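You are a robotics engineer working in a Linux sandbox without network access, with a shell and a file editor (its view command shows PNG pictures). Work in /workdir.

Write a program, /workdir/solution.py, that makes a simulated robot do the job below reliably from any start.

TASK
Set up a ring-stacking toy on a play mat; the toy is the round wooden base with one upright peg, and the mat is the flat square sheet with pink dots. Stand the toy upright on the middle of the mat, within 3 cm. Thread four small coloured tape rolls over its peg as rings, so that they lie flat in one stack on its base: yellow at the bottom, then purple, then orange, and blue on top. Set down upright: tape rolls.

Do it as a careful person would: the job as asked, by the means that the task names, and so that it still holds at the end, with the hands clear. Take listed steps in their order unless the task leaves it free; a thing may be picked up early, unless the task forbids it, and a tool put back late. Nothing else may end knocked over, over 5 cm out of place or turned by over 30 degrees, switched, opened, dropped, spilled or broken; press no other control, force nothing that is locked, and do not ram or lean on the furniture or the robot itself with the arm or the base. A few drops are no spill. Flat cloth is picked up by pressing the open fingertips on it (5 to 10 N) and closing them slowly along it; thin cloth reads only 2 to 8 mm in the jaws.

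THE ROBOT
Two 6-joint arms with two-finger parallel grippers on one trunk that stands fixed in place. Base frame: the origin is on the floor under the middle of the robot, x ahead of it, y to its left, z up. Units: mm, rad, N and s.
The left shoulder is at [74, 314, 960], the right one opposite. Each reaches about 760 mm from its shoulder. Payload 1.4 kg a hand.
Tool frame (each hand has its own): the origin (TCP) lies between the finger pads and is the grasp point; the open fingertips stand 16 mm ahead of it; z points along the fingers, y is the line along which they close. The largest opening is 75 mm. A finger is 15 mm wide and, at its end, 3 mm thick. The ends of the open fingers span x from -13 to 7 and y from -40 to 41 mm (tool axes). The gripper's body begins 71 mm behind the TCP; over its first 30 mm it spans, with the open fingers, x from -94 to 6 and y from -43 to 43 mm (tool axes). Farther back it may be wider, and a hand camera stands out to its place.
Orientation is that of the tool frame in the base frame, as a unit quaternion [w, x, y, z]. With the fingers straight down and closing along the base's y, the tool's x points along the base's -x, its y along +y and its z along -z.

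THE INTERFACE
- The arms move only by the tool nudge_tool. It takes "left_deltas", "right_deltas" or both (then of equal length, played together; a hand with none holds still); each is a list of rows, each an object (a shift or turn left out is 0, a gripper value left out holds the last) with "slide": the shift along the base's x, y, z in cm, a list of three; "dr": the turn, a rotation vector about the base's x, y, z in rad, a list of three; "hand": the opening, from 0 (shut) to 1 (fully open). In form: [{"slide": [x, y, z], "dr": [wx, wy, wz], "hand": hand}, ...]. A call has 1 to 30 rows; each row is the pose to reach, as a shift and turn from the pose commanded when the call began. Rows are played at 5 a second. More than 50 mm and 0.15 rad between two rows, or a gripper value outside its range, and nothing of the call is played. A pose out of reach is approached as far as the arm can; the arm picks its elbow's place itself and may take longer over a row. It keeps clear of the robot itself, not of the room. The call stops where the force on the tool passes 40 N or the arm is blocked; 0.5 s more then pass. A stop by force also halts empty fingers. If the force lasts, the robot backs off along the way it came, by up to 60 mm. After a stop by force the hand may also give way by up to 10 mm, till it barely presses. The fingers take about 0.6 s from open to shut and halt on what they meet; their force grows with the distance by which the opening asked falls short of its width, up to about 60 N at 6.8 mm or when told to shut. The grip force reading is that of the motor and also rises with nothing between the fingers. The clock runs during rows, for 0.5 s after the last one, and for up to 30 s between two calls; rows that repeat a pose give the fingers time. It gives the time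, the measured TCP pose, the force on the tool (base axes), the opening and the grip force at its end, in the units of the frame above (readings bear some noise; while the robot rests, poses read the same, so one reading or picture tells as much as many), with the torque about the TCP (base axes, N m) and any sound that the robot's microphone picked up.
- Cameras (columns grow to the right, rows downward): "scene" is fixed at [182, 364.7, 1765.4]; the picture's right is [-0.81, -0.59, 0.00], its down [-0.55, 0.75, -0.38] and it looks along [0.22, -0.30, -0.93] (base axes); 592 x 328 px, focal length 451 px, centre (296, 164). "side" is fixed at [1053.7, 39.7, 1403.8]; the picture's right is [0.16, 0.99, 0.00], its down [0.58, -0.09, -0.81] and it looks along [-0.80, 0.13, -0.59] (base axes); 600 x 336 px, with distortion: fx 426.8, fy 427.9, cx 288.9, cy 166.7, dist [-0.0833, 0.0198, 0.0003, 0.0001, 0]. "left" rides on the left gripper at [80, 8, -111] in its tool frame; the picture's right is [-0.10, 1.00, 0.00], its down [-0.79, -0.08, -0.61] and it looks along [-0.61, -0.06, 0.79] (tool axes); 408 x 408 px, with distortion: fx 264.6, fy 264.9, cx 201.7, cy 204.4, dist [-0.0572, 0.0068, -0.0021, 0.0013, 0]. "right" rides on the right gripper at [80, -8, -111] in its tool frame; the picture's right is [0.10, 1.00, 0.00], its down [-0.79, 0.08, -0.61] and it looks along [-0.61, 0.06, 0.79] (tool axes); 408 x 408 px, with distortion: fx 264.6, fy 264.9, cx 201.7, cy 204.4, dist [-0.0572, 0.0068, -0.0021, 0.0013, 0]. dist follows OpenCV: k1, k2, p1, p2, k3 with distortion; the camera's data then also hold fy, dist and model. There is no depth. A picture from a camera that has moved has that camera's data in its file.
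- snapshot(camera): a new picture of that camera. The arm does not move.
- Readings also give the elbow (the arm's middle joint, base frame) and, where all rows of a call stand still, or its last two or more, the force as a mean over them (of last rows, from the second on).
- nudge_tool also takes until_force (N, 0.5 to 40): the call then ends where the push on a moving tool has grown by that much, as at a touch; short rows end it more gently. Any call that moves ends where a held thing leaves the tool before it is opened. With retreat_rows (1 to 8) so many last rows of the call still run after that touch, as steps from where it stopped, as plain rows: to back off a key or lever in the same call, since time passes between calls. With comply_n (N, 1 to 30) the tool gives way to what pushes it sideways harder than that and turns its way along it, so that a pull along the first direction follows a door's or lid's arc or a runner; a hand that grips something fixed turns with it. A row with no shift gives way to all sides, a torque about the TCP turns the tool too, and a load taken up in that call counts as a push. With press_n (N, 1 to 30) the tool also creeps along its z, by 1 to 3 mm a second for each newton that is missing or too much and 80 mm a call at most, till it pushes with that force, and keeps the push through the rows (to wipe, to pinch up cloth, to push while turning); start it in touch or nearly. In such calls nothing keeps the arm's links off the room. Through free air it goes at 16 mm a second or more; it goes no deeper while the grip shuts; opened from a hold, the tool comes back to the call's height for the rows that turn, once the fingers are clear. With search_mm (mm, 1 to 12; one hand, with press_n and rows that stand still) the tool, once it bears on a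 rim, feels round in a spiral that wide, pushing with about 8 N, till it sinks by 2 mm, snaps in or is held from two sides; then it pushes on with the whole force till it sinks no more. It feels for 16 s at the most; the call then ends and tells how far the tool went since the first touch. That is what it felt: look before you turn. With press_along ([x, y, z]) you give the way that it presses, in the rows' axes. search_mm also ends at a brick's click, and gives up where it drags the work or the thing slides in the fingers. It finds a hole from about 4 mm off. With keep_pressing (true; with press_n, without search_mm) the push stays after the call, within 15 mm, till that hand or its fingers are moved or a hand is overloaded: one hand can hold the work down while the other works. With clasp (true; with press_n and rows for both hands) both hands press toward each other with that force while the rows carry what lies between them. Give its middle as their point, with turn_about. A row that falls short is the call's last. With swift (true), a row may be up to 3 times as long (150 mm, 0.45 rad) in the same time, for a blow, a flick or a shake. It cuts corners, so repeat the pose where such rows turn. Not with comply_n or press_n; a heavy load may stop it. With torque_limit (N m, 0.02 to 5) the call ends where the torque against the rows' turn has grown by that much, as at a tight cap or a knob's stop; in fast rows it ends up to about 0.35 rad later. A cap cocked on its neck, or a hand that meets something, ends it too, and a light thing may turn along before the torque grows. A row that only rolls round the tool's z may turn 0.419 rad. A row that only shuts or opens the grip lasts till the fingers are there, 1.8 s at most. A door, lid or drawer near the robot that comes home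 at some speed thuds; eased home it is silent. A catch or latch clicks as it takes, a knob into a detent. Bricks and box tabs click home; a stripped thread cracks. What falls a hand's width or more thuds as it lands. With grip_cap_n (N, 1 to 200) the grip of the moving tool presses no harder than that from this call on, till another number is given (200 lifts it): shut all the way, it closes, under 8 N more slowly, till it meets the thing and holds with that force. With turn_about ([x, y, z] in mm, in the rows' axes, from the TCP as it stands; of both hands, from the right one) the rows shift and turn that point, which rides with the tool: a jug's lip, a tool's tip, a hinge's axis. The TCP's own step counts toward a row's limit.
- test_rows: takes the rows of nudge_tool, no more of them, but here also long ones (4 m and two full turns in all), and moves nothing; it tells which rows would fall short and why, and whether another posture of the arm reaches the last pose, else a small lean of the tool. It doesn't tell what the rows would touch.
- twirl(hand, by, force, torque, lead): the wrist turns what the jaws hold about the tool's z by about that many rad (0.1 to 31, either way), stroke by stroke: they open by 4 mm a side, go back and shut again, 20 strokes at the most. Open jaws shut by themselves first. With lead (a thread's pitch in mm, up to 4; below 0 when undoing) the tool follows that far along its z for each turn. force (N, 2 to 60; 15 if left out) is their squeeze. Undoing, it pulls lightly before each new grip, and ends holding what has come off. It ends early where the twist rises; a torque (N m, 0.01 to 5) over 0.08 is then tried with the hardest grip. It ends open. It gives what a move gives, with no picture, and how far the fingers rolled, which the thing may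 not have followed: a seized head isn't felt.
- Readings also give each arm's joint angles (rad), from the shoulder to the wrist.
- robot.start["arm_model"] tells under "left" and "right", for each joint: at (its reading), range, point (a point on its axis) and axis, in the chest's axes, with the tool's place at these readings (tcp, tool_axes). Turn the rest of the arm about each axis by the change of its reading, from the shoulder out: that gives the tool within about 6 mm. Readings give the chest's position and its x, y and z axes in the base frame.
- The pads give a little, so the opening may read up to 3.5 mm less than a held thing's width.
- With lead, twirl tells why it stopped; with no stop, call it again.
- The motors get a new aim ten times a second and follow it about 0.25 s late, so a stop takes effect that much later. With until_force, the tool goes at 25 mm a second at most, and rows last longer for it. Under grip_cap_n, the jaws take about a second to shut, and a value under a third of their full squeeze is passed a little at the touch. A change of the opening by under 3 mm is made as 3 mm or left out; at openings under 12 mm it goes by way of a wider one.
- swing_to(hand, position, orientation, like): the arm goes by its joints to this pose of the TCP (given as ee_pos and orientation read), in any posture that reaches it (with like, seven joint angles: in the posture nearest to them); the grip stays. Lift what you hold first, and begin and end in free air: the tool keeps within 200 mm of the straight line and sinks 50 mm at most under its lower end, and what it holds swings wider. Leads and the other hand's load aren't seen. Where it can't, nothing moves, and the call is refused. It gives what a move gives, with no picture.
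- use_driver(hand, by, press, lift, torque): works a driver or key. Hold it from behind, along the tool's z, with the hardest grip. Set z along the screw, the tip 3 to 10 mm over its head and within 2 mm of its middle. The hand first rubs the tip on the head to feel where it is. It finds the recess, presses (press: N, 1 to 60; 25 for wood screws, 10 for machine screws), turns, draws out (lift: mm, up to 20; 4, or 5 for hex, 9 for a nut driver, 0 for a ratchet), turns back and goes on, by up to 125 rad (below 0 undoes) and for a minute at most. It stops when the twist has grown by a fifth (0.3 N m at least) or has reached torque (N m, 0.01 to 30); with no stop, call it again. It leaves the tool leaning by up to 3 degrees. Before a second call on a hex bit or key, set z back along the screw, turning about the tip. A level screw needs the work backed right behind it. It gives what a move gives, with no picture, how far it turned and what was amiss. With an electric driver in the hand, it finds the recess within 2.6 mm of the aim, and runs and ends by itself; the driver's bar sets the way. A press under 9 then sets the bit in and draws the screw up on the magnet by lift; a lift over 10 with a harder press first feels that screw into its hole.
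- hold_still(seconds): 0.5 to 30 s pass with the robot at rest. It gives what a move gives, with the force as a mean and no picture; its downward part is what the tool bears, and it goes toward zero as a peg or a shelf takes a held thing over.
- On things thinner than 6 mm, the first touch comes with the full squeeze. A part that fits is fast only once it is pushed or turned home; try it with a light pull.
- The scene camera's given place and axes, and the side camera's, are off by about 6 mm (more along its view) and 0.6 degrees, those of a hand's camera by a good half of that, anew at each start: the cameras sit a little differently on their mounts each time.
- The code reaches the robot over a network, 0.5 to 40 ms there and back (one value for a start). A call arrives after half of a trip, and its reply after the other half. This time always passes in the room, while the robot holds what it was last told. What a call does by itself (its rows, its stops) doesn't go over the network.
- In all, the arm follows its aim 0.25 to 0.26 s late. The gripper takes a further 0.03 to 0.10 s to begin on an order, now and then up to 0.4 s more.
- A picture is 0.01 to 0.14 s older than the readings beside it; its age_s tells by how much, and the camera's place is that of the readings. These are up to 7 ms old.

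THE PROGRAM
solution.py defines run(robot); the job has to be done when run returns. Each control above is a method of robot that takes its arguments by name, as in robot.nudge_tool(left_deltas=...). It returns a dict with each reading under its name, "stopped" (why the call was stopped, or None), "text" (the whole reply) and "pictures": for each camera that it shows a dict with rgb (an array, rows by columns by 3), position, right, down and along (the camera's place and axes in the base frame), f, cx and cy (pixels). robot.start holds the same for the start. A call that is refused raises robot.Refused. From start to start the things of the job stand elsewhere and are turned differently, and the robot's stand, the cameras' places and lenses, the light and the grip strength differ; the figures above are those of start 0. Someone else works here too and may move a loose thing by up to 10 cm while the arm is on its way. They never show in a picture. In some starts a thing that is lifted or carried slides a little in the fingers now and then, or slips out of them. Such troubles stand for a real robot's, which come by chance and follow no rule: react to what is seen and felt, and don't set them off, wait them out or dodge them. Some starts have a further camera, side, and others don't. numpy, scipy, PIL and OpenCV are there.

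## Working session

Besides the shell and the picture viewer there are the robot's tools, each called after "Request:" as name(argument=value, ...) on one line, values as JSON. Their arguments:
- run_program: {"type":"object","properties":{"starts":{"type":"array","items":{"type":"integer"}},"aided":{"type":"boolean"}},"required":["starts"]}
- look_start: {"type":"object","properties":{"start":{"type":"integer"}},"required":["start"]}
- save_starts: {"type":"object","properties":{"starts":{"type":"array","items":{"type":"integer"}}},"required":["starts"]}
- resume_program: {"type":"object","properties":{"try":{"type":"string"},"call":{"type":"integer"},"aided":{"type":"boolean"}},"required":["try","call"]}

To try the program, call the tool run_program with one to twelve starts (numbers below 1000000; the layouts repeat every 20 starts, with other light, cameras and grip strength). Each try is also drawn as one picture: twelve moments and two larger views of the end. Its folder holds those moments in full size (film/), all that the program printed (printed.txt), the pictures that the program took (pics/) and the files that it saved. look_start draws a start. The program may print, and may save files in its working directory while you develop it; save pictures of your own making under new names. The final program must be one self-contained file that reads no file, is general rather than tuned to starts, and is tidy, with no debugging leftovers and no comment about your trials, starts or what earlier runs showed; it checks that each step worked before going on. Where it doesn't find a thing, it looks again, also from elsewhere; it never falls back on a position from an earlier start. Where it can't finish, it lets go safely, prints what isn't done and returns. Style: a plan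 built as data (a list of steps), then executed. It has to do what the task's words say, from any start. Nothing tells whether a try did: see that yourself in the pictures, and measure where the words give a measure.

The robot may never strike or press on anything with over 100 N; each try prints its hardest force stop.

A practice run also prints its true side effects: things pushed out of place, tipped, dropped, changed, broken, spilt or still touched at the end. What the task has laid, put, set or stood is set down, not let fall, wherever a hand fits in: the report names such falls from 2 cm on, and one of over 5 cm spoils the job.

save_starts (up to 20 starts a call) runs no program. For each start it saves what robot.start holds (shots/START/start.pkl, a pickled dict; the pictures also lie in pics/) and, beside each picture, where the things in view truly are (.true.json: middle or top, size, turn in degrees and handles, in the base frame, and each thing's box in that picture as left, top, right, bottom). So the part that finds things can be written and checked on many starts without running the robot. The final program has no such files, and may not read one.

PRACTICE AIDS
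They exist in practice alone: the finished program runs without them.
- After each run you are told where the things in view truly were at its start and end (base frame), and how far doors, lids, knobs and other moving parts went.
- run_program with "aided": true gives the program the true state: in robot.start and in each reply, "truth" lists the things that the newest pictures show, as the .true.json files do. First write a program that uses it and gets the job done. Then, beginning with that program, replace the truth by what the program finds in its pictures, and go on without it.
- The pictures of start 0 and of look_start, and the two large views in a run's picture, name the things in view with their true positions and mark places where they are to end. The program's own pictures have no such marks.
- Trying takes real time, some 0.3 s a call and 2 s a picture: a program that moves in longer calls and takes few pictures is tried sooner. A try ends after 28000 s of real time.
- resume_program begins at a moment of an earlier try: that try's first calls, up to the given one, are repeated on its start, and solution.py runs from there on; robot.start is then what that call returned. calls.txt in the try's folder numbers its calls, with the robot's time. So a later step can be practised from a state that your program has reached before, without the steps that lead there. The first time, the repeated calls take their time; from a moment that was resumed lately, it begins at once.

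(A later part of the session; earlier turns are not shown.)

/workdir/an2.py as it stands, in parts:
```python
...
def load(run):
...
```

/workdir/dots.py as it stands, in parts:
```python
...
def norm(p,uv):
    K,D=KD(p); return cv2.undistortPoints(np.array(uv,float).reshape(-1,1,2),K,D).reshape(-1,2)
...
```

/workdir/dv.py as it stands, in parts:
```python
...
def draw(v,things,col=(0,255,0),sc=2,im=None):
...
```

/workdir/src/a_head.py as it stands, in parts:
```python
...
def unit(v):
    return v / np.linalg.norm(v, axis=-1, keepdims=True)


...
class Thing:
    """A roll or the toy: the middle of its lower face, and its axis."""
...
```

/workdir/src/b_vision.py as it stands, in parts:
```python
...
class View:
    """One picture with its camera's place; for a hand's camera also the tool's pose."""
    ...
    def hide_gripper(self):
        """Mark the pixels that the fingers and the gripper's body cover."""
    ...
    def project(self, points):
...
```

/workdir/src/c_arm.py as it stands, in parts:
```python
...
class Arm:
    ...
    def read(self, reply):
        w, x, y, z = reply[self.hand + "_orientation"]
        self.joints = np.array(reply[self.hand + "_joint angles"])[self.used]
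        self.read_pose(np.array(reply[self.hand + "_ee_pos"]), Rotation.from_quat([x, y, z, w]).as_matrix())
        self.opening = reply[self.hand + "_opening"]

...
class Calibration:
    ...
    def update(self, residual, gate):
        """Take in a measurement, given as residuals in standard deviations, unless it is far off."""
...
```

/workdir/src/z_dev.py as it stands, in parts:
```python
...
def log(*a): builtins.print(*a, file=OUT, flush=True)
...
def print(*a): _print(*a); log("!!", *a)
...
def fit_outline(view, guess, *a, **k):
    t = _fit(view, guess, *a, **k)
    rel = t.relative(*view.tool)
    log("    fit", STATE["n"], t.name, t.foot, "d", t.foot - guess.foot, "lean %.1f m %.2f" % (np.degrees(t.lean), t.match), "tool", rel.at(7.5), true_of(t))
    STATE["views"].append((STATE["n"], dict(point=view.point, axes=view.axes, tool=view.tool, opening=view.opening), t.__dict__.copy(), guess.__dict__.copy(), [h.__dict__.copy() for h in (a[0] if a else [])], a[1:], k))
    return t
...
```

```bash
cd /workdir && cut -c1-200 runs/005_start0/out.txt | head -130
```

```text
  travel 1 t=13 r [ 234.1 -479.4 1010. ] [-45.8   0. ] err [-0.  -0.8 -0.6] [0.2 0.4] F [1.1, 0.7, 1.6]
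  travel 3 t=20 l [431.6  61.8 934. ] [-32.7   3.8] err [-0.7  2.5 -0.3] [ 0.2 -0.5] F [-5.2, 5.2, -3.0]
    mat 4 True [447.6  50.4 750.9] [ 0.   0.2  0.3  0.4  1.  -0.1] [ 0. -0.  0.]
  release 5
grasp toy left 0.00 [ 10.    9.9 -32.8]
  travel 6 t=25 l [355.9 109.5 934.9] [-32.8  25.8] err [-0.8 -0.7  1.4] [-0.   0.2] F [4.4, -1.0, 1.5]
    mat 7 True [451.8  49.5 749.7] [-0.  -0.1  0.5  0.5  1.   1. ] [-5.   1.7  2.7]
  travel 8 t=30 l [434.2  36.6 933.7] [36.2  3.8] err [ 0.8  0.7 -0.3] [-0.1 -0. ] F [1.8, -0.9, 1.3]
    mat 9 True [452.   51.8 749.1] [ 0.  -0.   0.6  0.5  1.3  1.4] [-4.4  2.   2.6]
  travel 11 t=39 l [456.2  73.2 933.1] [-101.1    3.8] err [-2.2 -0.4  0.2] [-0.1  0.2] F [-1.0, 0.4, -0.5]
    mat 12 True [451.7  51.4 749.3] [0.  0.  0.6 0.5 1.3 1.4] [-4.3  2.1  2.2]
  travel 14 t=47 l [485.6 374.1 893.3] [ 9.9 10. ] err [-1.1 -0.5  1.3] [-0.3 -0.1] F [0.3, -0.5, -0.1]
    fit 15 toy [502.7 374.1 748. ] d [ 6.7 -0.9 -1.4] lean 1.8 m 0.99 tool [  6.6  -3.1 140.5] true [508. 368. 802.] tilt 0 err [-6.8  5.5 -2.1]
grasp toy left 0.00 [ 10.    9.5 -32.8]
  travel 16 t=48 l [500.  373.7 886.6] [ 9.5 10. ] err [-1.  -1.4 -2. ] [ 0.2 -0.4] F [-1.7, -0.7, 0.9]
    fit 17 toy [502.9 371.6 747.6] d [ 0.2 -2.6 -1.8] lean 1.8 m 0.99 tool [ 18.1  -1.  128.5] true [508. 368. 802.] tilt 0 err [-6.7  3.  -2.4]
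  glide 18 t=50 l [500.2 371.1 841.3] [ 9.5 10. ] err [0.5 1.1 1.8] [ 0.3 -0.1] F [-0.1, 0.7, 1.3]
    fit 19 toy [502.7 371.  747.3] d [-0.2 -0.6 -2. ] lean 1.9 m 0.98 tool [14.1 -1.7 87.3] true [508. 368. 802.] tilt 0 err [-6.9  2.3 -2.7]
  grip 20 15.1 27.3
  glide 21 t=55 l [500.5 372.3 858.8] [9.8 9.9] err [-1.   0.  -3.5] [-0.1 -0.6] F [0.4, 0.7, -3.3]
    fit 22 toy [500.6 373.5 760.5] d [ 0.7  0.6 -1.5] lean 2.0 m 0.99 tool [12.7  0.4 86.6] true [506. 370. 816.] tilt 1 err [-6.9  2.6 -3.6]
  travel 23 t=60 l [449.1  52.5 882.3] [-32.8  10. ] err [-0.3  1.7  0. ] [-0.  -0.2] F [-6.0, 4.4, -1.8]
    fit 24 toy [450.3  52.2 788.1] d [-0.3  0.3  0.5] lean 1.6 m 0.99 tool [13.   0.5 86.1] true [454.  53. 842.] tilt 0 err [-4.8  0.2 -1.9]
    mat 24 True [451.5  51.2 749.3] [0.  0.  0.6 0.5 1.3 1.3] [-4.3  2.2  2.2]
  glide 25 t=61 l [449.2  52.1 853.8] [-32.8  10. ] err [-1.2  0.5 -2.1] [0. 0.] F [3.3, -1.1, 1.0]
  glide 26 t=62 l [449.2  52.1 842.8] [-32.8  10. ] err [0.9 0.3 1.1] [-0.2  0.2] F [-0.3, 1.3, 0.6]
  release 27
  glide 28 t=66 l [449.9  52.3 893.3] [-32.9  10.1] err [1.  0.8 1.8] [0.1 0.4] F [-0.6, -0.2, -2.1]
  travel 29 t=67 l [434.3  63.1 933.3] [-32.3   3.8] err [-0.1  0.2  1. ] [-0.  -0.2] F [-5.7, 2.9, -3.3]
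    mat 30 True [451.7  51.3 749.4] [0.  0.  0.5 0.5 1.3 1.3] [-4.3  2.1  2.2]
    fit 30 toy [453.2  51.6 748.9] d [ 0.4  0.2 -0.6] lean 1.5 m 0.98 tool [-10.4   2.  179.3] true [455.  50. 802.] tilt 0 err [-3.   2.4 -1.2]
  release 31
grasp yellow left 1.16 [-20.   12.8  59.7]
  travel 32 t=73 l [406.  308.  893.4] [ 12.8 -20. ] err [-2.1 -1.8  0. ] [0.2 1.9] F [4.5, -0.1, -0.1]
    fit 33 yellow [393.6 301.9 749.2] d [-0.4 -0.1 -0.2] lean 0.1 m 0.97 tool [-31.8  -1.9 133. ] true [402. 298. 757.] tilt 0 err [-8.4  3.9 -0.3]
    fit 33 yellow [393.6 301.9 749.2] d [ 0.   0.  -0.2] lean 0.1 m 0.97 tool [-31.8  -1.9 133. ] true [402. 298. 757.] tilt 0 err [-8.4  3.9 -0.3]
grasp yellow left 1.16 [ -20.   -11.2 -124.3]
  travel 34 t=77 l [396.1 301.4 815. ] [-11.2 -20. ] err [-0.8  0.6  1.2] [-0.1  0.4] F [-0.4, 0.9, 1.7]
    fit 35 yellow [393.7 299.9 749.2] d [ 0.  -2.  -0.2] lean 0.3 m 0.98 tool [-18.3  -2.1  56. ] true [402. 298. 757.] tilt 0 err [-8.4  1.9 -0.3]
  glide 36 t=79 l [396.1 299.4 770. ] [-11.2 -20. ] err [-2.3  0.1 -0.6] [ 0.2 -0.4] F [-2.9, -0.3, 1.7]
    fit 37 yellow [393.7 299.1 749.7] d [ 0.  -0.7  0.3] lean 0.2 m 0.96 tool [-3.8  0.1 10.9] true [402. 298. 757.] tilt 0 err [-8.3  1.1  0.2]
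  grip 38 42.9 16.5
  glide 39 t=82 l [393.8 299.4 786.7] [-10.9 -20.4] err [ 2.7 -0.8  0.1] [0.  0.3] F [1.0, 1.3, -2.2]
    fit 40 yellow [396.5 298.1 768.2] d [-0.2  0.1  0.9] lean 1.0 m 0.95 tool [-3.6 -0.   9.9] true [404. 297. 775.] tilt 0 err [-7.4  1.1  0.7]
  travel 42 t=92 l [453.2  51.6 893.4] [-124.3  -20. ] err [ 0.7  0.7 -1.5] [0.2 0.5] F [8.5, -9.1, 0.8]
    fit 43 yellow [452.7  52.1 875.6] d [1.  1.  1.7] lean 5.8 m 0.94 tool [-2.3  0.1  8.6] true [457.  51. 879.] tilt 0 err [-4.9  0.5  4.1]
    fit 43 toy [450.9  49.5 749.6] d [-2.2 -2.1  0.2] lean 0.0 m 0.97 tool [-46.4   0.8 126.6] true [455.  50. 802.] tilt 0 err [-4.1 -0.5 -0.4]
  travel 44 t=93 l [450.3  49.  892. ] [-124.3  -17.2] err [ 0.3 -0.9 -1.2] [-0.3  0.3] F [7.6, -8.0, 1.4]
  glide 45 t=94 l [450.3  49.  880. ] [-124.3  -17.2] err [1.2 0.5 2.6] [0.1 0.2] F [3.9, -3.7, -0.1]
    fit 46 yellow [449.4  48.5 865.7] d [-0.1  0.  -0.1] lean 3.3 m 0.94 tool [-2.4  0.   8.7] true [453.  45. 870.] tilt 3 err [-3.9  3.3  3.2]
    fit 46 toy [451.2  52.  749.4] d [ 0.3  2.5 -0. ] lean 0.0 m 0.98 tool [-32.   -0.8 121.2] true [455.  50. 802.] tilt 0 err [-3.7  2.  -0.6]
  glide 47 t=95 l [450.7  51.5 880. ] [-124.3  -17.1] err [ 1.  -0.5  0. ] [0.1 0.1] F [2.4, -3.6, 0.2]
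    fit 48 yellow [449.8  50.3 863. ] d [ 0.  0. -0.] lean 3.4 m 0.95 tool [-2.4  0.   8.7] true [453.  47. 867.] tilt 3 err [-3.6  3.   3.5]
    fit 48 toy [451.2  52.5 749.5] d [-0.1  0.5  0.1] lean 0.1 m 0.98 tool [-32.6  -0.2 118.1] true [455.  50. 802.] tilt 0 err [-3.8  2.4 -0.5]
  glide 49 t=96 l [450.6  52.  880. ] [-124.3  -17.2] err [0.3 0.7 0.5] [0.1 0.1] F [-5.0, 5.3, -1.9]
    fit 50 yellow [448.9  52.  863.7] d [ 0.  -0.1 -0. ] lean 3.1 m 0.95 tool [-2.4  0.1  8.7] true [452.  48. 868.] tilt 3 err [-3.4  3.7  3.2]
    fit 50 toy [450.8  52.8 749.6] d [-0.4  0.4  0.1] lean 0.1 m 0.98 tool [-33.8   1.8 118.5] true [455.  50. 802.] tilt 0 err [-4.2  2.8 -0.4]
  glide 51 t=98 l [450.1  52.4 856.1] [-124.3  -17.5] err [1.8 0.6 0.9] [-0.2  0.3] F [-0.1, -1.1, 2.1]
    fit 52 yellow [449.8  52.4 840.1] d [-0.   0.1 -0. ] lean 3.5 m 0.94 tool [-2.4  0.   8.7] true [453.  49. 845.] tilt 3 err [-3.6  3.1  2.6]
    fit 52 toy [450.7  52.5 749.5] d [-0.1 -0.4  0.1] lean 0.1 m 0.98 tool [-28.2   0.9  95.6] true [455.  50. 802.] tilt 0 err [-4.2  2.4 -0.5]
  glide 53 t=101 l [450.1  52.  822. ] [-124.3  -17.4] err [ 1.   2.9 -0.8] [ 0.1 -0.4] F [-2.9, 2.1, 0.9]
  glide 54 t=103 l [450.1  52.  788. ] [-124.3  -17.4] err [-0.2  0.5  0.4] [ 0.4 -0. ] F [0.0, -0.7, 0.9]
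    fit 55 yellow [449.   52.8 773.4] d [0.9 1.3 2. ] lean 10.0 m 0.76 tool [-1.2  0.3  7.1] true [453.  50. 776.] tilt 2 err [-4.7  1.7  4.8]
    fit 55 toy [449.4  50.5 749.5] d [-1.3 -1.9  0.1] lean 0.2 m 0.98 tool [-8.6  1.7 29.7] true [455.  50. 802.] tilt 0 err [-5.8  0.6 -0.5]
  glide 56 t=105 l [448.9  50.1 775.7] [-124.3  -10.7] err [1.3 0.7 6.3] [-0.1 -0.9] F [2.7, -3.3, 1.5]
  glide 57 t=106 l [448.9  50.1 775.7] [-124.3  -10.7] err [1.2 0.7 4.7] [-0.2 -0.5] F [0.1, -1.6, 5.4]
  glide 58 t=107 l [448.9  50.1 775.7] [-124.3  -10.7] err [1.3 0.1 4.4] [-0.1 -0.5] F [-5.8, 4.3, 4.5]
  release 59
  glide 60 t=111 l [452.6  48.2 893.4] [-124.1  -10.6] err [-2.1 -2.  -4.2] [-0.1  0.7] F [-5.7, 5.7, -1.8]
  travel 61 t=113 l [449.4  50.5 893.4] [-124.3  -20. ] err [-1.8  1.9 -3.8] [-0.2  0.3] F [-4.7, 5.4, -0.1]
    mat 62 True [450.5  51.9 752.9] [ 0.  -0.1  0.2  1.1  1.3  1.1] [-4.   2.2  1.8]
    fit 62 toy [445.7  53.8 753. ] d [-3.7  3.3  0.1] lean 0.1 m 0.97 tool [-41.8   0.1 125. ] true [452.  53. 802.] tilt 0 err [-6.2  0.9  3. ]
    fit 62 yellow [442.6  49.6 772.1] d [-3.1 -4.3  7.1] lean 2.4 m 0.95 tool [-40.1  -0.2 105.3] true [448.  49. 770.] tilt 0 err [-5.3  0.8  9.6]
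  travel 64 t=122 l [423.9  53.1 936.9] [1.8 3.8] err [ 0.7 -0.5 -4.9] [-0.1 -0.1] F [6.5, -4.7, 2.2]
    fit 65 yellow [445.5  52.  769.1] d [-0.2 -1.9  4.1] lean 6.4 m 0.95 tool [-10.   -1.9 156.4] true [448.  49. 770.] tilt 0 err [-3.4  3.   6.5]
    fit 65 yellow [445.5  52.  769.1] d [-0.2 -1.9  4.1] lean 6.4 m 0.95 tool [-10.   -1.9 156.4] true [448.  49. 770.] tilt 0 err [-3.4  3.   6.5]
  release 66
grasp purple left 0.00 [ 10.  -50.  -32.5]
  travel 67 t=128 l [347.4 -42.6 896.9] [-50.  10.] err [-0.3 -0.2 -3. ] [ 0.1 -0. ] F [6.2, -6.6, 1.4]
    fit 68 purple [356.1 -72.4 754.3] d [-1.9  1.6  1.4] lean 0.6 m 0.93 tool [ -4.2 -10.9 135.4] true [360. -70. 757.] tilt 0 err [-3.9 -2.3  4.8]
    fit 68 purple [356.1 -72.4 754.3] d [ 0.  -0.   1.4] lean 0.6 m 0.93 tool [ -4.2 -10.9 135.4] true [360. -70. 757.] tilt 0 err [-3.9 -2.3  4.8]
    fit 68 orange [ 442.7 -161.5  750.5] d [ 0.6 -3.1 -2.4] lean 0.1 m 0.76 tool [-125.7   -2.3  160.8] true [ 443. -154.  757.] tilt 0 err [-0.3 -7.5  1. ]
    fit 68 blue [498.7 -63.2 752.7] d [ 4.6 -2.8 -0.2] lean 0.2 m 0.93 tool [-87.7 103.9 151.8] true [500. -60. 757.] tilt 0 err [-1.3 -3.2  3.2]
grasp purple left 0.00 [ 10.  -51.5 -32.5]
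  travel 69 t=132 l [354.4 -70.3 820.1] [-51.5  10. ] err [-0.8 -2.   0.8] [-0.4  0.1] F [1.8, -1.9, 1.3]
    fit 70 purple [355.1 -71.4 755.1] d [-1.   1.   2.2] lean 0.7 m 0.95 tool [10.3  3.2 57.6] true [360. -70. 757.] tilt 0 err [-5.  -1.3  5.6]
  glide 71 t=133 l [353.4 -69.3 775.9] [-51.5  10. ] err [ 0.1  1.  -2.5] [ 0.2 -0.2] F [-6.0, 6.0, 0.9]
    fit 72 purple [356.1 -69.4 754.9] d [1.  2.  1.9] lean 0.1 m 0.96 tool [-0.4  2.6 11.4] true [360. -70. 757.] tilt 0 err [-3.9  0.6  5.4]
  grip 73 43.4 18.1
  glide 74 t=137 l [352.4 -67.4 790.3] [-50.9   9.5] err [-0.9  1.2 -1. ] [-0.1 -0.1] F [0.3, -0.6, -1.8]
    fit 75 purple [352.5 -68.3 774.7] d [-1.   1.8  2.5] lean 1.4 m 0.95 tool [-0.7  0.4  7.6] true [357. -71. 774.] tilt 0 err [-4.4  2.5  8.2]
  travel 76 t=141 l [426.6  66.1 896.9] [-32.5  10. ] err [ 0.7 -2.  -0.3] [-0.3  0. ] F [8.6, -6.1, 0.9]
    fit 77 purple [429.6  61.4 880.9] d [ 1.1 -1.  -1.2] lean 1.0 m 0.96 tool [-1.8  0.1  9. ] true [434.  58. 883.] tilt 1 err [-4.4  3.6  5.4]
    fit 77 toy [449.8  54.8 753.2] d [4.1 1.  0.3] lean 0.2 m 0.97 tool [  0.1   6.3 138.3] true [452.  53. 802.] tilt 0 err [-2.1  1.7  3.2]
  travel 78 t=143 l [446.9  56.6 895.3] [-32.5  10. ] err [ 0.2 -0.7 -0.1] [-0.1  0.1] F [1.3, -1.0, 0.6]
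  glide 79 t=144 l [446.9  56.6 883.3] [-32.5  10. ] err [-1.  -0.4 -0.3] [-0.1 -0.1] F [3.0, -2.5, 2.1]
    fit 80 purple [447.9  53.8 867.6] d [-0.3  0.3  0.3] lean 0.1 m 0.96 tool [-1.5  0.2  8.6] true [453.  50. 870.] tilt 1 err [-5.1  3.8  5.1]
    fit 80 toy [449.6  55.2 752.7] d [-0.1  0.4 -0.2] lean 0.4 m 0.97 tool [ 17.4   2.4 121.9] true [452.  53. 802.] tilt 0 err [-2.2  1.9  2.7]
  glide 81 t=146 l [447.   56.7 858.4] [-32.5  10. ] err [0.1 1.1 1.1] [ 0.  -0.3] F [0.3, -1.1, 2.2]
    fit 82 purple [449.7  55.2 843.9] d [ 0.2 -0.1 -0.3] lean 0.4 m 0.97 tool [-1.7  0.1  8.9] true [454.  52. 847.] tilt 1 err [-4.3  3.2  4.4]
    fit 82 toy [449.7  55.4 753. ] d [0.1 0.2 0. ] lean 0.6 m 0.97 tool [13.8  0.4 98.5] true [452.  53. 802.] tilt 0 err [-2.   1.9  3. ]
  glide 83 t=149 l [446.8  57.  832.5] [-32.5  10. ] err [0.1 1.1 0. ] [0. 0.] F [-0.4, -0.7, 1.5]
  glide 84 t=151 l [446.8  57.  806. ] [-32.5  10. ] err [ 0.1 -0.1  1.3] [0.2 0.1] F [-2.4, 2.8, 1.1]
    fit 85 purple [447.   56.2 793.8] d [-2.5  1.5  2.4] lean 2.4 m 0.89 tool [0.4 0.1 6.1] true [455.  53. 795.] tilt 1 err [-7.7  3.   6.3]
    fit 85 toy [446.9  55.1 755.6] d [-2.8 -0.3  2.7] lean 0.1 m 0.97 tool [ 7.  -0.9 43.7] true [452.  53. 802.] tilt 0 err [-5.1  2.   5.6]
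  glide 86 t=152 l [446.5  55.2 795.7] [-32.5  10. ] err [ 0.5 -0.5  1.6] [-0.2  0.3] F [1.2, -0.7, 1.2]
  glide 87 t=153 l [446.5  55.2 795.7] [-32.5  10. ] err [0.2 0.  1.7] [ 0.2 -0.1] F [-5.3, 3.8, 0.9]
  glide 88 t=154 l [446.5  55.2 795.7] [-32.5  10. ] err [ 0.5 -0.8  1.4] [-0.   0.1] F [2.4, 0.0, 3.5]
  release 89
  glide 90 t=158 l [447.1  55.1 896.9] [-32.4  10. ] err [-1.6 -1.3 -2.2] [-0.4 -0.2] F [2.1, -0.3, -2.1]
  travel 91 t=159 l [427.7  67.3 896.9] [-32.5  10. ] err [ 1.1  0.9 -0.3] [-0.1  0.3] F [7.0, -5.4, 0.8]
    mat 92 True [450.4  52.3 753.6] [ 0.  -0.2  0.   1.2  1.3  1.2] [-4.1  2.2  1.8]
    fit 92 toy [450.7  54.9 752.2] d [ 3.8 -0.2 -1.4] lean 1.8 m 0.95 tool [ -0.1   0.9 140.1] true [452.  53. 802.] tilt 0 err [-2.6  2.9  2.2]
    fit 92 purple [456.5  52.2 778.6] d [ 5.9 -2.7 -0.7] lean 11.0 m 0.86 tool [ -9.9   1.7 115.3] true [456.  52. 785.] tilt 0 err [-0.8  0.8  0.9]
  release 93
grasp orange right 0.12 [25.  19.9 42.3]
  travel 95 t=169 l [ 234.2  479.3 1013.6] [45.8  0. ] err [-0.8 -0.5 -0.4] [0.3 0.2] F [3.4, 2.9, 1.2]
  travel 97 t=176 r [367.9 -22.1 937.6] [42.1 25.8] err [-0.2 -0.8 -0.9] [-0.4 -0.4] F [-0.4, -1.9, 0.3]
    mat 98 True [448.4  48.6 751.4] [-0.9  0.3  0.2  2.5  1.2  0.3] [-3.   0.6  5.3]
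  travel 99 t=181 r [489.3 -59.8 935.4] [110.7  26.7] err [25.7 13.   4.3] [0.1 1. ] F [-6.9, -2.1, -2.4]
    mat 100 True [448.4  49.2 752.7] [-0.3  0.4 -0.4  3.4  1.5  1. ] [-2.8  0.4  6.7]
  travel 102 t=190 r [345.  101.5 936.7] [-26.8  26.7] err [6.3 9.2 1.7] [-0.3  0.6] F [-3.7, -7.1, -2.5]
    mat 103 True [448.3  48.8 752.2] [-0.4  0.5 -0.3  3.3  1.5  0.9] [-2.8  0.5  6.8]
  travel 104 t=195 r [ 376.  -185.7  896.2] [19.9 25. ] err [0.7 2.3 7.5] [0.2 0.4] F [3.2, 1.9, 0.0]
    fit 105 orange [ 437.6 -158.9  747.3] d [-5.1  2.6 -4.9] lean 0.1 m 0.89 tool [  4.6  -1.  163.3] true [ 443. -154.  757.] tilt 0 err [-5.4 -4.9 -2.2]
    fit 105 orange [ 437.3 -159.1  747.6] d [-0.3 -0.1 -4.6] lean 0.1 m 0.88 tool [  4.7  -1.  162.8] true [ 443. -154.  757.] tilt 0 err [-5.7 -5.  -1.9]
    fit 105 blue [ 435.6 -159.8  751.7] d [-2.  -0.9 -0.6] lean 0.0 m 0.00 tool [  4.7  -1.1 158.4] true [ 443. -154.  757.] tilt 0 err [-7.4 -5.8  2.2]
    fit 105 blue [493.4 -66.6 749.8] d [ 1.7  0.4 -2.5] lean 0.5 m 0.88 tool [-71.9  66.6 198.2] true [500. -60. 757.] tilt 0 err [-6.6 -6.5  0.3]
grasp orange right 0.12 [25.  20.5 42.3]
  travel 106 t=198 r [ 432.5 -160.8  813.7] [20.5 25. ] err [0.1 0.2 3.8] [ 0.2 -0. ] F [0.8, -0.7, 3.8]
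```

View /workdir/runs/005_start0/film.png

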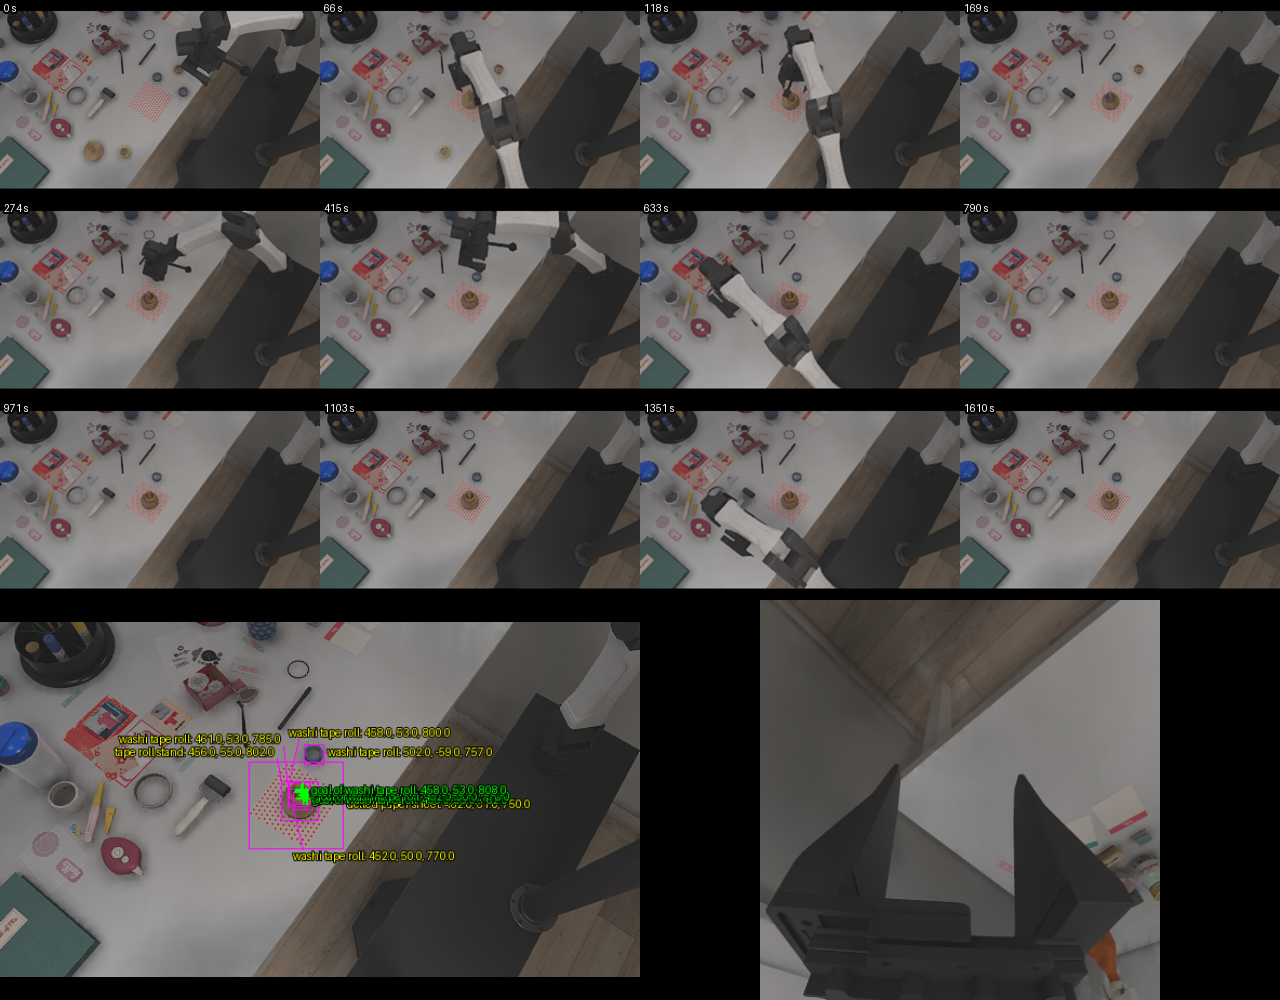

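```bash
cd /workdir && cut -c1-190 runs/005_start0/out.txt | sed -n '131,205p' | sed 's/  */ /g'; grep -B3 "STOP" runs/005_start0/out.txt | cut -c1-150 | sed 's/  */ /g' | head -14
```

```text
 fit 107 orange [ 434.9 -156.8 747.7] d [-2.4 2.3 -4.5] lean 0.5 m 0.94 tool [23.3 1.6 58.2] true [ 443. -154. 757.] tilt 0 err [-8.1 -2.8 -1.8]
 glide 108 t=200 r [ 430.1 -158.6 768.8] [20.5 25. ] err [-0.4 0.4 1.1] [-0.3 -0. ] F [-0.1, -1.6, 1.8]
 fit 109 orange [ 435.9 -155.9 747.4] d [ 1. 0.9 -4.8] lean 0.4 m 0.90 tool [ 0.8 -0.4 16.8] true [ 443. -154. 757.] tilt 0 err [-7.1 -1.9 -2.1]
 grip 110 42.9 17.3
 glide 111 t=204 r [ 428.8 -158.6 786.7] [19.9 25. ] err [ 1.5 -0.2 1.1] [-0.1 0. ] F [2.0, 0.7, -2.8]
 fit 112 orange [ 434. -157. 768.] d [-3.3 -1.3 1.4] lean 0.5 m 0.93 tool [ 1.6 -0. 13. ] true [ 444. -154. 776.] tilt 0 err [-10. -2.9 -0.5]
 travel 113 t=208 r [398.2 7.2 896.2] [42.3 25. ] err [-0.5 0.3 1.1] [ 0. -0.2] F [-0.4, -1.3, -0.5]
 fit 114 orange [400.3 10.8 877.5] d [ 0.2 0. -0. ] lean 0.7 m 0.88 tool [ 1.4 -0.1 13.1] true [409. 12. 884.] tilt 1 err [-8.7 -1.1 1. ]
 fit 114 toy [444.4 53.1 751. ] d [-6.2 -1.8 -1.2] lean 0.4 m 0.97 tool [ -1. 0.4 153.6] true [452. 53. 802.] tilt 0 err [-7.3 0.4 1. ]
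 travel 115 t=210 r [441.2 50.4 897. ] [42.3 25. ] err [-0. -0.9 1. ] [-0.2 0. ] F [-9.2, -8.0, -1.9]
 glide 116 t=212 r [441.2 50.4 885. ] [42.3 25. ] err [0.8 0.6 0.6] [0.2 0.2] F [0.2, -0.1, 1.3]
 fit 117 orange [445.4 54.5 865.5] d [ 0.4 0.5 -0.5] lean 1.0 m 0.89 tool [ 1.1 -0.1 13.8] true [452. 56. 873.] tilt 1 err [-6.7 -1.5 0. ]
 fit 117 toy [444.7 51.7 751.9] d [ 0.2 -1.4 -0.3] lean 0.1 m 0.98 tool [ 51.7 -1.5 115.5] true [452. 53. 802.] tilt 0 err [-7.2 -1.3 1.9]
 glide 118 t=212 r [441. 48.5 886.4] [42.3 25. ] err [-1.4 -1.7 -4.2] [ 0. -0.6] F [2.8, 2.9, -1.9]
 fit 119 orange [442.3 50.2 862.2] d [-0.1 -0. 0.1] lean 0.0 m 0.88 tool [ 1.2 -0.1 13.7] true [448. 53. 868.] tilt 1 err [-5.7 -2.8 1.7]
 fit 119 toy [446.6 51.1 752.5] d [ 1.9 -0.6 0.3] lean 0.4 m 0.97 tool [ 43.1 -2.8 115.1] true [452. 53. 802.] tilt 0 err [-5.1 -1.9 2.5]
 glide 120 t=214 r [443. 48. 886.9] [42.3 25. ] err [1.1 0.4 0.2] [0.2 0.2] F [-9.4, -7.9, -1.8]
 fit 121 orange [447.2 52. 867.2] d [ 0.1 0. -0.1] lean 1.0 m 0.89 tool [ 1.2 -0. 13.8] true [453. 56. 874.] tilt 1 err [-5.9 -4. 0.7]
 fit 121 toy [446.4 49.4 751.6] d [-0.2 -1.6 -0.7] lean 0.1 m 0.98 tool [ 52.5 -1.2 117.4] true [452. 53. 802.] tilt 0 err [-5.5 -3.6 1.6]
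 glide 122 t=214 r [442.7 46.3 886. ] [42.3 25. ] err [-0.2 0.6 -1.2] [ 0.1 -0.1] F [5.0, 5.5, 0.8]
 fit 123 orange [445.7 50.6 864.4] d [ 0. 0.1 -0. ] lean 0.4 m 0.89 tool [ 1.1 -0. 13.8] true [451. 54. 870.] tilt 1 err [-5.4 -3.5 1.9]
 fit 123 toy [446.9 50.5 752.2] d [ 0.5 1. -0.1] lean 0.2 m 0.98 tool [ 47.5 -1.3 116. ] true [452. 53. 802.] tilt 0 err [-4.9 -2.6 2.2]
 glide 124 t=216 r [443.2 47.2 862.6] [42.3 25. ] err [ 1.7 -1.1 0.7] [-0.1 -0.1] F [-0.8, -1.1, 1.1]
 fit 125 orange [447.4 49.1 843.9] d [-0.4 -0.6 0.5] lean 0.9 m 0.87 tool [ 1.5 -0.1 13.1] true [454. 53. 851.] tilt 1 err [-6.6 -3.8 0.4]
 fit 125 toy [446.3 50.2 751.8] d [-0.6 -0.3 -0.4] lean 0.4 m 0.97 tool [40.3 1.6 96.7] true [452. 53. 802.] tilt 0 err [-5.5 -2.6 1.8]
 glide 126 t=218 r [443.1 47.5 842.8] [42.3 25. ] err [-0.4 0.8 0.5] [0.2 0.4] F [1.2, 0.6, 2.5]
 glide 127 t=220 r [443.1 47.5 823.8] [42.3 25. ] err [ 0. -1.1 0.7] [-0.4 0.3] F [-0.2, 0.2, 1.6]
 fit 128 orange [443.7 48. 806.5] d [-1.9 -1.9 1.4] lean 1.1 m 0.91 tool [ 3.2 -0.2 10.8] true [452. 53. 812.] tilt 1 err [-8.2 -4.9 2. ]
 fit 128 toy [441.5 46.5 758.1] d [-4.8 -3.7 5.9] lean 0.4 m 0.87 tool [26.4 -0.1 53.3] true [452. 53. 802.] tilt 0 err [-10.4 -6.2 8.1]
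 glide 129 t=221 r [440.2 45.7 818.2] [42.3 25. ] err [-0.9 -1.3 -3. ] [ 0.1 -0.5] F [-0.8, -1.4, 0.5]
 release 130
 glide 131 t=225 r [439.9 44.4 896.2] [42.4 24.7] err [ 0.7 -0.8 -2.3] [ 0.2 -0.2] F [-0.2, -0.5, -2.2]
 travel 132 t=227 r [389. -1.2 896.2] [42.3 25. ] err [0.3 1. 0.1] [-0.3 0.1] F [6.7, 6.9, 0.7]
 mat 133 True [448.2 48.7 752.3] [-0.5 0.5 -0.4 3.4 1.5 0.8] [-2.8 0.4 6.8]
 fit 133 toy [446.7 52.3 750.8] d [ 5.3 5.8 -1.5] lean 0.8 m 0.95 tool [-12.2 0.2 158.4] true [452. 53. 802.] tilt 0 err [-5.7 -1.3 0.8]
 fit 133 toy [447.1 52.8 750.1] d [ 5.7 0.3 -2.2] lean 0.7 m 0.95 tool [-12.5 0.2 159.3] true [452. 53. 802.] tilt 0 err [-5.2 -0.7 0.1]
 fit 133 orange [444.6 49.1 791.4] d [-2.5 -3.7 -0.8] lean 3.2 m 0.91 tool [-26.4 -0.9 120.3] true [450. 49. 800.] tilt 0 err [-5. 0.3 -1.1]
 release 134
grasp blue right 0.12 [25. 28.3 42.3]
 travel 135 t=231 r [ 430.9 -100.2 896.3] [28.3 25. ] err [0.6 1.2 1. ] [0.7 0.3] F [3.7, 3.0, 0.2]
 fit 136 blue [494.1 -65.8 750.3] d [ 0.7 0.8 -2. ] lean 0.2 m 0.95 tool [ -4.3 -2. 156.6] true [500. -60. 757.] tilt 0 err [-5.9 -5.8 0.8]
 fit 136 blue [494.1 -65.7 750.2] d [ 0.1 0. -2.1] lean 0.2 m 0.96 tool [ -4.4 -2. 156.7] true [500. -60. 757.] tilt 0 err [-5.8 -5.7 0.7]
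grasp blue right 0.12 [25. 28.3 42.3]
 travel 137 t=234 r [489.6 -68.2 816.2] [28.3 25. ] err [ 1.4 -1.9 1.6] [-0.3 0.2] F [-0.7, 0.4, 1.8]
 fit 138 blue [493.3 -66.2 749.8] d [-0.9 -0.5 -2.5] lean 0.2 m 0.96 tool [22.8 1.8 56.8] true [500. -60. 757.] tilt 0 err [-6.7 -6.2 0.3]
 glide 139 t=236 r [488.8 -68.7 770.8] [28.3 25. ] err [-1.5 0. -1.1] [ 0.2 -0.2] F [-1.5, -0.7, 1.8]
 fit 140 blue [492.1 -63.5 749.3] d [-1.2 2.7 -3. ] lean 0.4 m 0.94 tool [-0.6 1.7 15.2] true [500. -60. 757.] tilt 0 err [-7.9 -3.5 -0.2]
 grip 141 42.9 16.5
 glide 142 t=240 r [487.4 -68.4 787.3] [28.8 24.9] err [ 0.2 -1.1 -0.5] [-0.1 -0.1] F [-1.4, -2.0, -4.1]
 fit 143 blue [491. -67.3 767.8] d [-2. -1.6 0.8] lean 0.5 m 0.96 tool [ 1.4 -0.4 12.3] true [500. -62. 773.] tilt 0 err [-9. -5.2 2.3]
 travel 144 t=243 r [394.7 5. 896.3] [42.3 25. ] err [-0.3 -0.5 -0.7] [-0.4 -0.2] F [6.7, 5.7, 0.1]
 fit 145 blue [398.2 8. 875.9] d [ 1.1 1.2 -0.8] lean 0.5 m 0.96 tool [ 0.4 -0.2 13.6] true [406. 10. 881.] tilt 0 err [-7.8 -2.1 2.4]
 fit 145 toy [445.1 52.3 751.9] d [-2. -0.5 -0.4] lean 0.2 m 0.96 tool [ -6. 1.4 153.4] true [451. 53. 802.] tilt 0 err [-5.8 -0.6 1.9]
 travel 146 t=245 r [440.9 48.7 897.9] [42.3 25. ] err [-0.1 0.9 0.3] [0.1 0.3] F [-7.6, -6.2, -2.4]
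 glide 147 t=246 r [440.9 48.7 885.9] [42.3 25. ] err [ 0.9 -0.7 0.4] [ 0.2 -0.2] F [-4.2, -3.5, 0.8]
 fit 148 blue [445. 51.3 866.8] d [-0.2 -0.2 0.2] lean 0.2 m 0.97 tool [ 0.6 -0.2 13.4] true [452. 56. 873.] tilt 0 err [-7.1 -4.7 1.3]
 fit 148 toy [445.2 49.6 751.7] d [ 0.1 -2.7 -0.6] lean 0.2 m 0.98 tool [ 49.7 -1.5 117.5] true [451. 53. 802.] tilt 0 err [-5.7 -3.6 1.7]
 glide 149 t=248 r [441.2 46.3 861.6] [42.3 25. ] err [-0.6 0.3 0.8] [ 0.1 -0.2] F [0.0, 0.9, 2.1]
 fit 150 blue [443.5 50.3 843.1] d [-0.2 -0.1 0.2] lean 0.3 m 0.96 tool [ 0.7 -0.1 13.2] true [450. 55. 849.] tilt 0 err [-6.4 -4.7 1.6]
 fit 150 toy [445.5 49.6 751.9] d [ 0.3 0. -0.4] lean 0.2 m 0.98 tool [38.1 -2.3 96.3] true [451. 53. 802.] tilt 0 err [-5.4 -3.4 1.9]
 glide 151 t=251 r [441.7 46.4 838.6] [42.3 25. ] err [-0.3 -0.4 0.8] [-0.2 0. ] F [-0.8, -0.2, 1.5]
 fit 152 blue [442.8 47.6 821.7] d [-1.9 -2.2 1.4] lean 1.0 m 0.94 tool [ 2.5 -0.5 10.7] true [451. 55. 826.] tilt 0 err [-8.1 -7.3 3.2]
 fit 152 toy [449.9 54.2 743.3] d [ 4.4 4.5 -9. ] lean 1.9 m 0.95 tool [27.3 -0.3 85.6] true [451. 53. 802.] tilt 0 err [-2.3 -0.1 -6.7]
 glide 153 t=253 r [448. 53.1 818.1] [42.3 25. ] err [3.2 1. 9.2] [0.2 1.1] F [-7.9, -5.8, 1.7]
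 glide 154 t=254 r [448. 53.1 818.1] [42.3 25. ] err [2.1 2.9 8.6] [0.1 1.1] F [-0.9, -0.2, 5.5]
 glide 155 t=255 r [448. 53.1 818.1] [42.3 25. ] err [2.9 1.7 8.1] [-0.2 1.1] F [-2.1, -1.2, 7.2]
!! Trouble with 'thread the blue roll over the peg': blue does not go down.
 travel 156 t=260 r [487.4 -68.4 779.3] [28.8 24.9] err [-0.4 -1. -4.6] [ 0.1 -0.4] F [0.2, 0.7, 1.5]
 glide 157 t=260 r [487.4 -68.4 769.3] [28.8 24.9] err [ 1.2 0.2 -0.2] [-0.4 0. ] F [3.7, 2.2, 2.8]
 release 158
 glide 159 t=265 r [488.1 -68. 896.3] [28.5 25. ] err [-0.7 -1.4 -4.6] [-0.1 -0.8] F [-1.1, 0.3, -3.6]
grasp blue right 0.12 [25. 28.3 42.2]
 travel 160 t=266 r [ 428.3 -101.4 896.3] [28.3 25. ] err [ 0. -0.9 -1.5] [-0.2 -0. ] F [7.3, 4.2, 0.0]
 fit 161 blue [495.3 -66.6 750.7] d [ 4.5 1.1 -1.6] lean 0.2 m 0.93 tool [-11.1 -0.3 156.2] true [502. -61. 757.] tilt 0 err [-6.7 -5.6 1.2]
 fit 161 blue [495.6 -66.4 750.2] d [ 0.4 0.2 -2.1] lean 0.1 m 0.93 tool [-11.3 -0.2 156.7] true [502. -61. 757.] tilt 0 err [-6.4 -5.4 0.7]
 travel 291 t=521 l [294.6 708.9 937.2] [60.2 11.5] err [ 1. -0.6 -0.4] [ 0.1 -0.3] F [-7.1, -11.8, -4.7]
 travel 293 t=524 l [ 234.2 479.3 1013.2] [45.8 0. ] err [ 0.1 -1.1 0.3] [-0.4 0.4] F [1.9, 3.4, 1.0]
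 travel 294 t=528 r [ 148.2 -618. 937.2] [-74.5 -11.5] err [0.5 0.7 1.4] [-0.1 -0.2] F [-1.3, 5.4, -1.5]
 STOP 296 stopped in row 8 (right hand): the arm was blocked; the commanded pose is now the measured one []
--
 travel 359 t=700 l [294.6 708.9 937.2] [60.2 11.5] err [ 2.6 -0.2 -0.1] [-0.6 -0.2] F [-4.2, -7.3, -2.7]
 travel 361 t=704 l [ 234.2 479.3 1013.2] [45.8 0. ] err [-1.2 0.6 0.6] [0.6 0.3] F [2.8, 5.0, 2.9]
 travel 362 t=707 r [ 148.2 -618. 937.2] [-74.5 -11.5] err [-0.3 -0.9 -0.2] [-0.5 -0. ] F [-2.5, 8.6, -2.8]
 STOP 364 stopped in row 9 (right hand): the arm was blocked; the commanded pose is now the measured one []
--
 travel 424 t=876 l [294.6 708.9 937.2] [60.2 11.5] err [ 0.8 -1.2 -1.3] [-0. -0.2] F [-5.0, -9.5, -4.1]
 travel 426 t=879 l [ 234.2 479.3 1013.2] [45.8 0. ] err [-1.9 0.9 1.2] [0.3 0.3] F [1.8, 3.7, 1.3]
 travel 427 t=882 r [ 148.2 -618. 937.2] [-74.5 -11.5] err [ 0.1 -1. 0.7] [-0.3 -0.1] F [-1.4, 7.8, -1.3]
 STOP 429 stopped in row 9 (right hand): the arm was blocked; the commanded pose is now the measured one []
```

```bash
cd /workdir && cat >> dv.py <<'EOF'
def load_fits(run):
    L=pickle.load(open(run+'/log.pkl','rb')); out=[]
    for n,cam,t,g,hid,a,k in pickle.load(open(run+'/fits.pkl','rb')):
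        name,kw,r=L[n]; v=View(r['pictures'][kw['camera']]); v.__dict__.update(cam); v.hide_gripper()
        T=r.get('truth',[]); T=T['things'] if isinstance(T,dict) else T
        out.append(dict(n=n,v=v,t=Thing(**t),g=Thing(**g),hid=[Thing(**h) for h in hid],a=a,k=k,T=T,hand=kw['camera']))
    return out
def tiles(ims,cols,out='v/a.png'):
    while len(ims)%cols: ims.append(ims[0]*0)
    cv2.imwrite(out,np.vstack([np.hstack(ims[i:i+cols]) for i in range(0,len(ims),cols)]))
def crop(f,size=130,sc=3,things=None):
    v=f['v']; im=draw(v,[f['t']] if things is None else things,sc=sc); c=np.clip(v.project(f['t'].middle),size/2,408-size/2)
    x,y=((c-size/2)*sc).astype(int); im=im[y:y+size*sc,x:x+size*sc].copy()
    cv2.putText(im,'%d %s %.2f'%(f['n'],f['t'].name,f['t'].match),(4,16),0,0.55,(0,0,255),2); return im
EOF
cat > t_show.py <<'EOF'
exec(open('dv.py').read())
F=load_fits(sys.argv[1]); size=int(sys.argv[2]); sc=int(sys.argv[3]); ims=[]
for a in sys.argv[5:]:
    n,nm=int(a[:-1]),a[-1]
    ims.append(crop([f for f in F if f['n']==n and f['t'].name[0]==nm][-1],size,sc))
tiles(ims,int(sys.argv[4]))
EOF
python3 t_show.py runs/005_start0 130 3 4 37y 40y 43y 55y 72p 75p 109o 112o 117o 128o 140b 143b
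```

```text
(no output)
```

View /workdir/v/a.png

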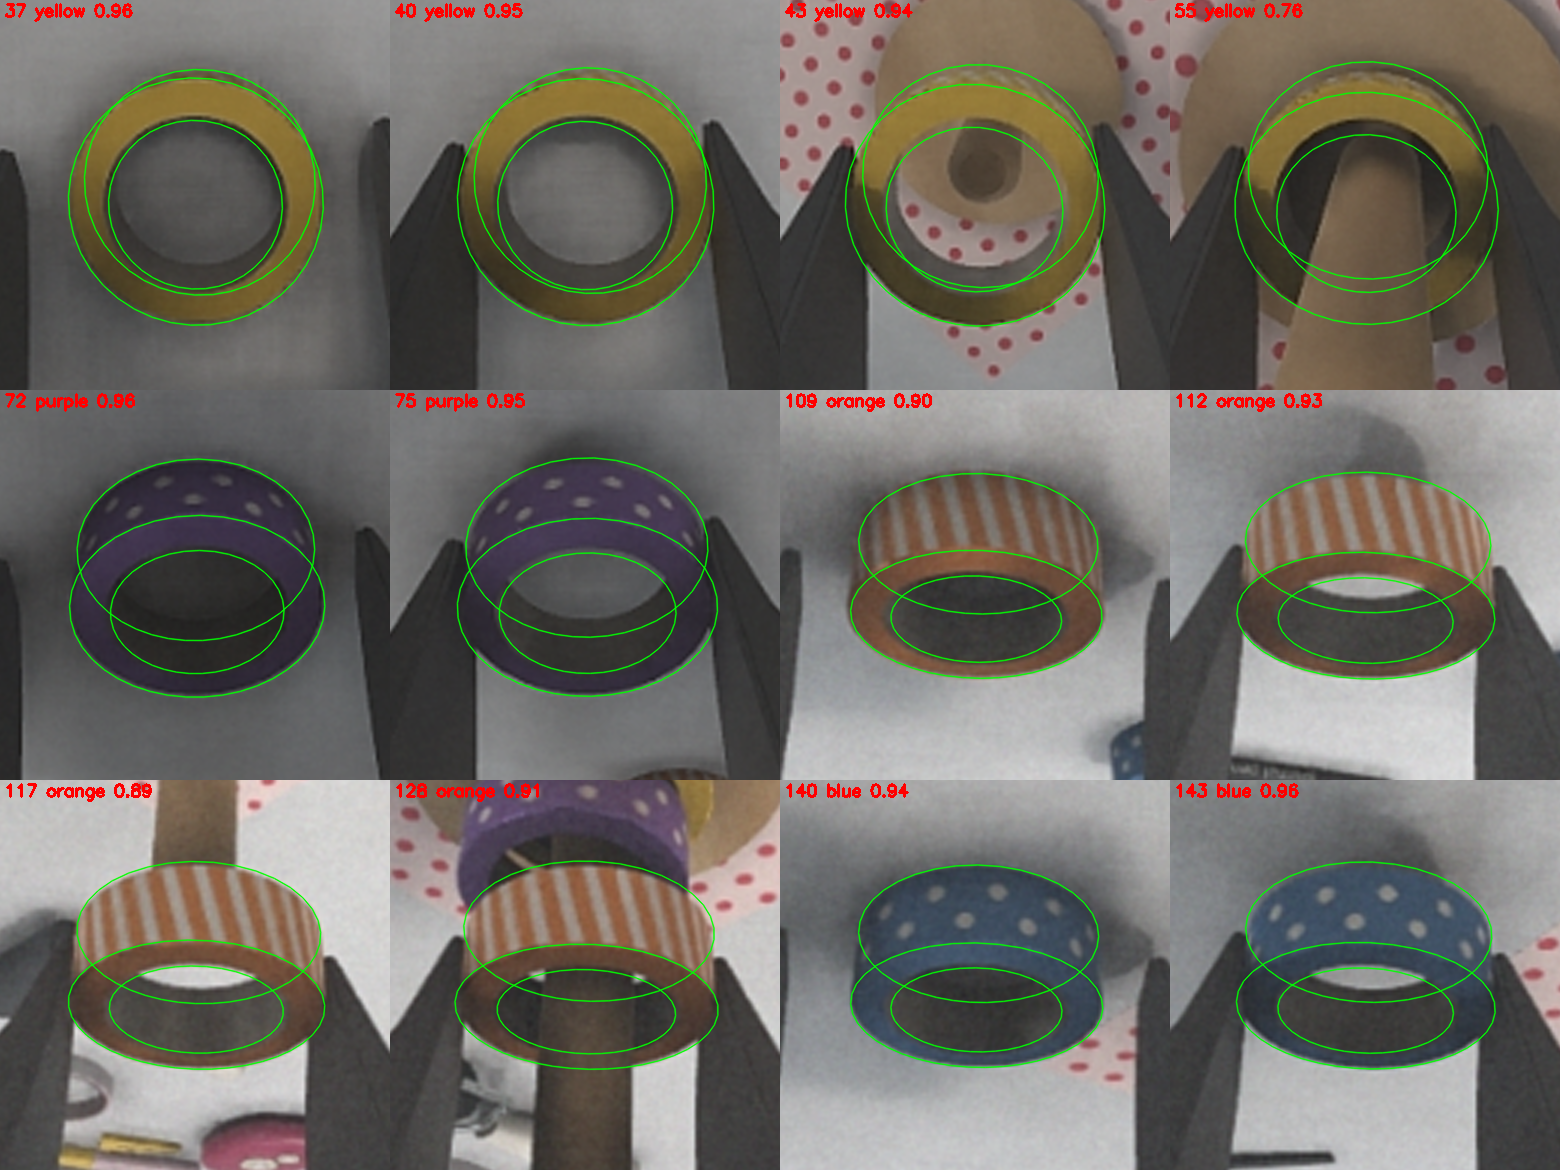

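```bash
cd /workdir && cat > t_dim.py <<'EOF'
exec(open('dv.py').read())
F=load_fits('runs/005_start0')
sets={'yellow':(33,35,37,40),'purple':(68,70,72,75),'orange':(105,107,109,112),'blue':(136,138,140,143)}
for ROLL_RADIUS,ROLL_HOLE,ROLL_HEIGHT in ((22,15,15),(22,15.5,15),(22,16,15),(22,16.5,15),(21.5,15.5,15),(21.5,16,15),(21.5,15.5,14.5)):
    line=''
    for nm,ns in sets.items():
        out=[];ms=[]
        for n in ns:
            f=[f for f in F if f['n']==n and f['t'].name==nm][-1]; v=f['v']
            t=fit_outline(v,Thing(nm,f['t'].foot),[],(20,20,20),0.01,(2.,1.))
            tr=min((np.array(x['centre'])+[0,0,.4] for x in f['T'] if x['name']=='washi tape roll'),key=lambda c:np.linalg.norm(c-t.middle))
            out.append((t.middle-tr)@unit(t.middle-v.point)); ms.append(t.match)
        line+=' %s %s %.3f'%(nm[0],np.array(out),np.mean(ms))
    print(ROLL_RADIUS,ROLL_HOLE,ROLL_HEIGHT,line)
EOF
python3 t_dim.py
```

```text
22 15 15  y [-0.2 -0.9 -1.8 -2. ] 0.965 p [-4.8 -5.6 -5.6 -8.3] 0.948 o [ 2.5 -3.8 -4.3 -8.2] 0.915 b [-3.4 -5.9 -6.7 -9.6] 0.955
22 15.5 15  y [ 3.2  1.5  0.  -0.2] 0.964 p [-1.6 -3.5 -4.1 -6.8] 0.950 o [ 5.8 -1.9 -3.  -7.1] 0.919 b [-0.3 -4.1 -5.4 -8.5] 0.959
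22 16 15  y [6.7 4.  1.9 1.7] 0.964 p [ 1.5 -1.3 -2.5 -5.4] 0.950 o [ 9.1 -0.  -1.7 -6. ] 0.925 b [ 2.8 -2.3 -4.2 -7.4] 0.960
22 16.5 15  y [10.2  6.5  3.7  3.5] 0.963 p [ 4.7  0.8 -0.9 -4. ] 0.947 o [12.4  1.8 -0.4 -4.8] 0.926 b [ 6.  -0.5 -2.9 -6.3] 0.958
21.5 15.5 15  y [-0.2 -0.9 -1.8 -2. ] 0.963 p [-4.8 -5.7 -5.8 -8.5] 0.949 o [ 2.4 -4.  -4.8 -8.7] 0.919 b [ -3.7  -6.2  -7.3 -10.1] 0.959
21.5 16 15  y [ 3.3  1.6  0.1 -0.1] 0.963 p [-1.7 -3.6 -4.3 -7. ] 0.948 o [ 5.6 -2.2 -3.6 -7.5] 0.924 b [-0.6 -4.4 -6.  -8.9] 0.960
21.5 15.5 14.5  y [-0.5 -1.2 -2.1 -2.3] 0.964 p [-5.5 -6.2 -6.4 -9.3] 0.950 o [ 1.4 -4.8 -5.7 -9.9] 0.925 b [ -4.7  -7.   -8.1 -11.3] 0.960
```

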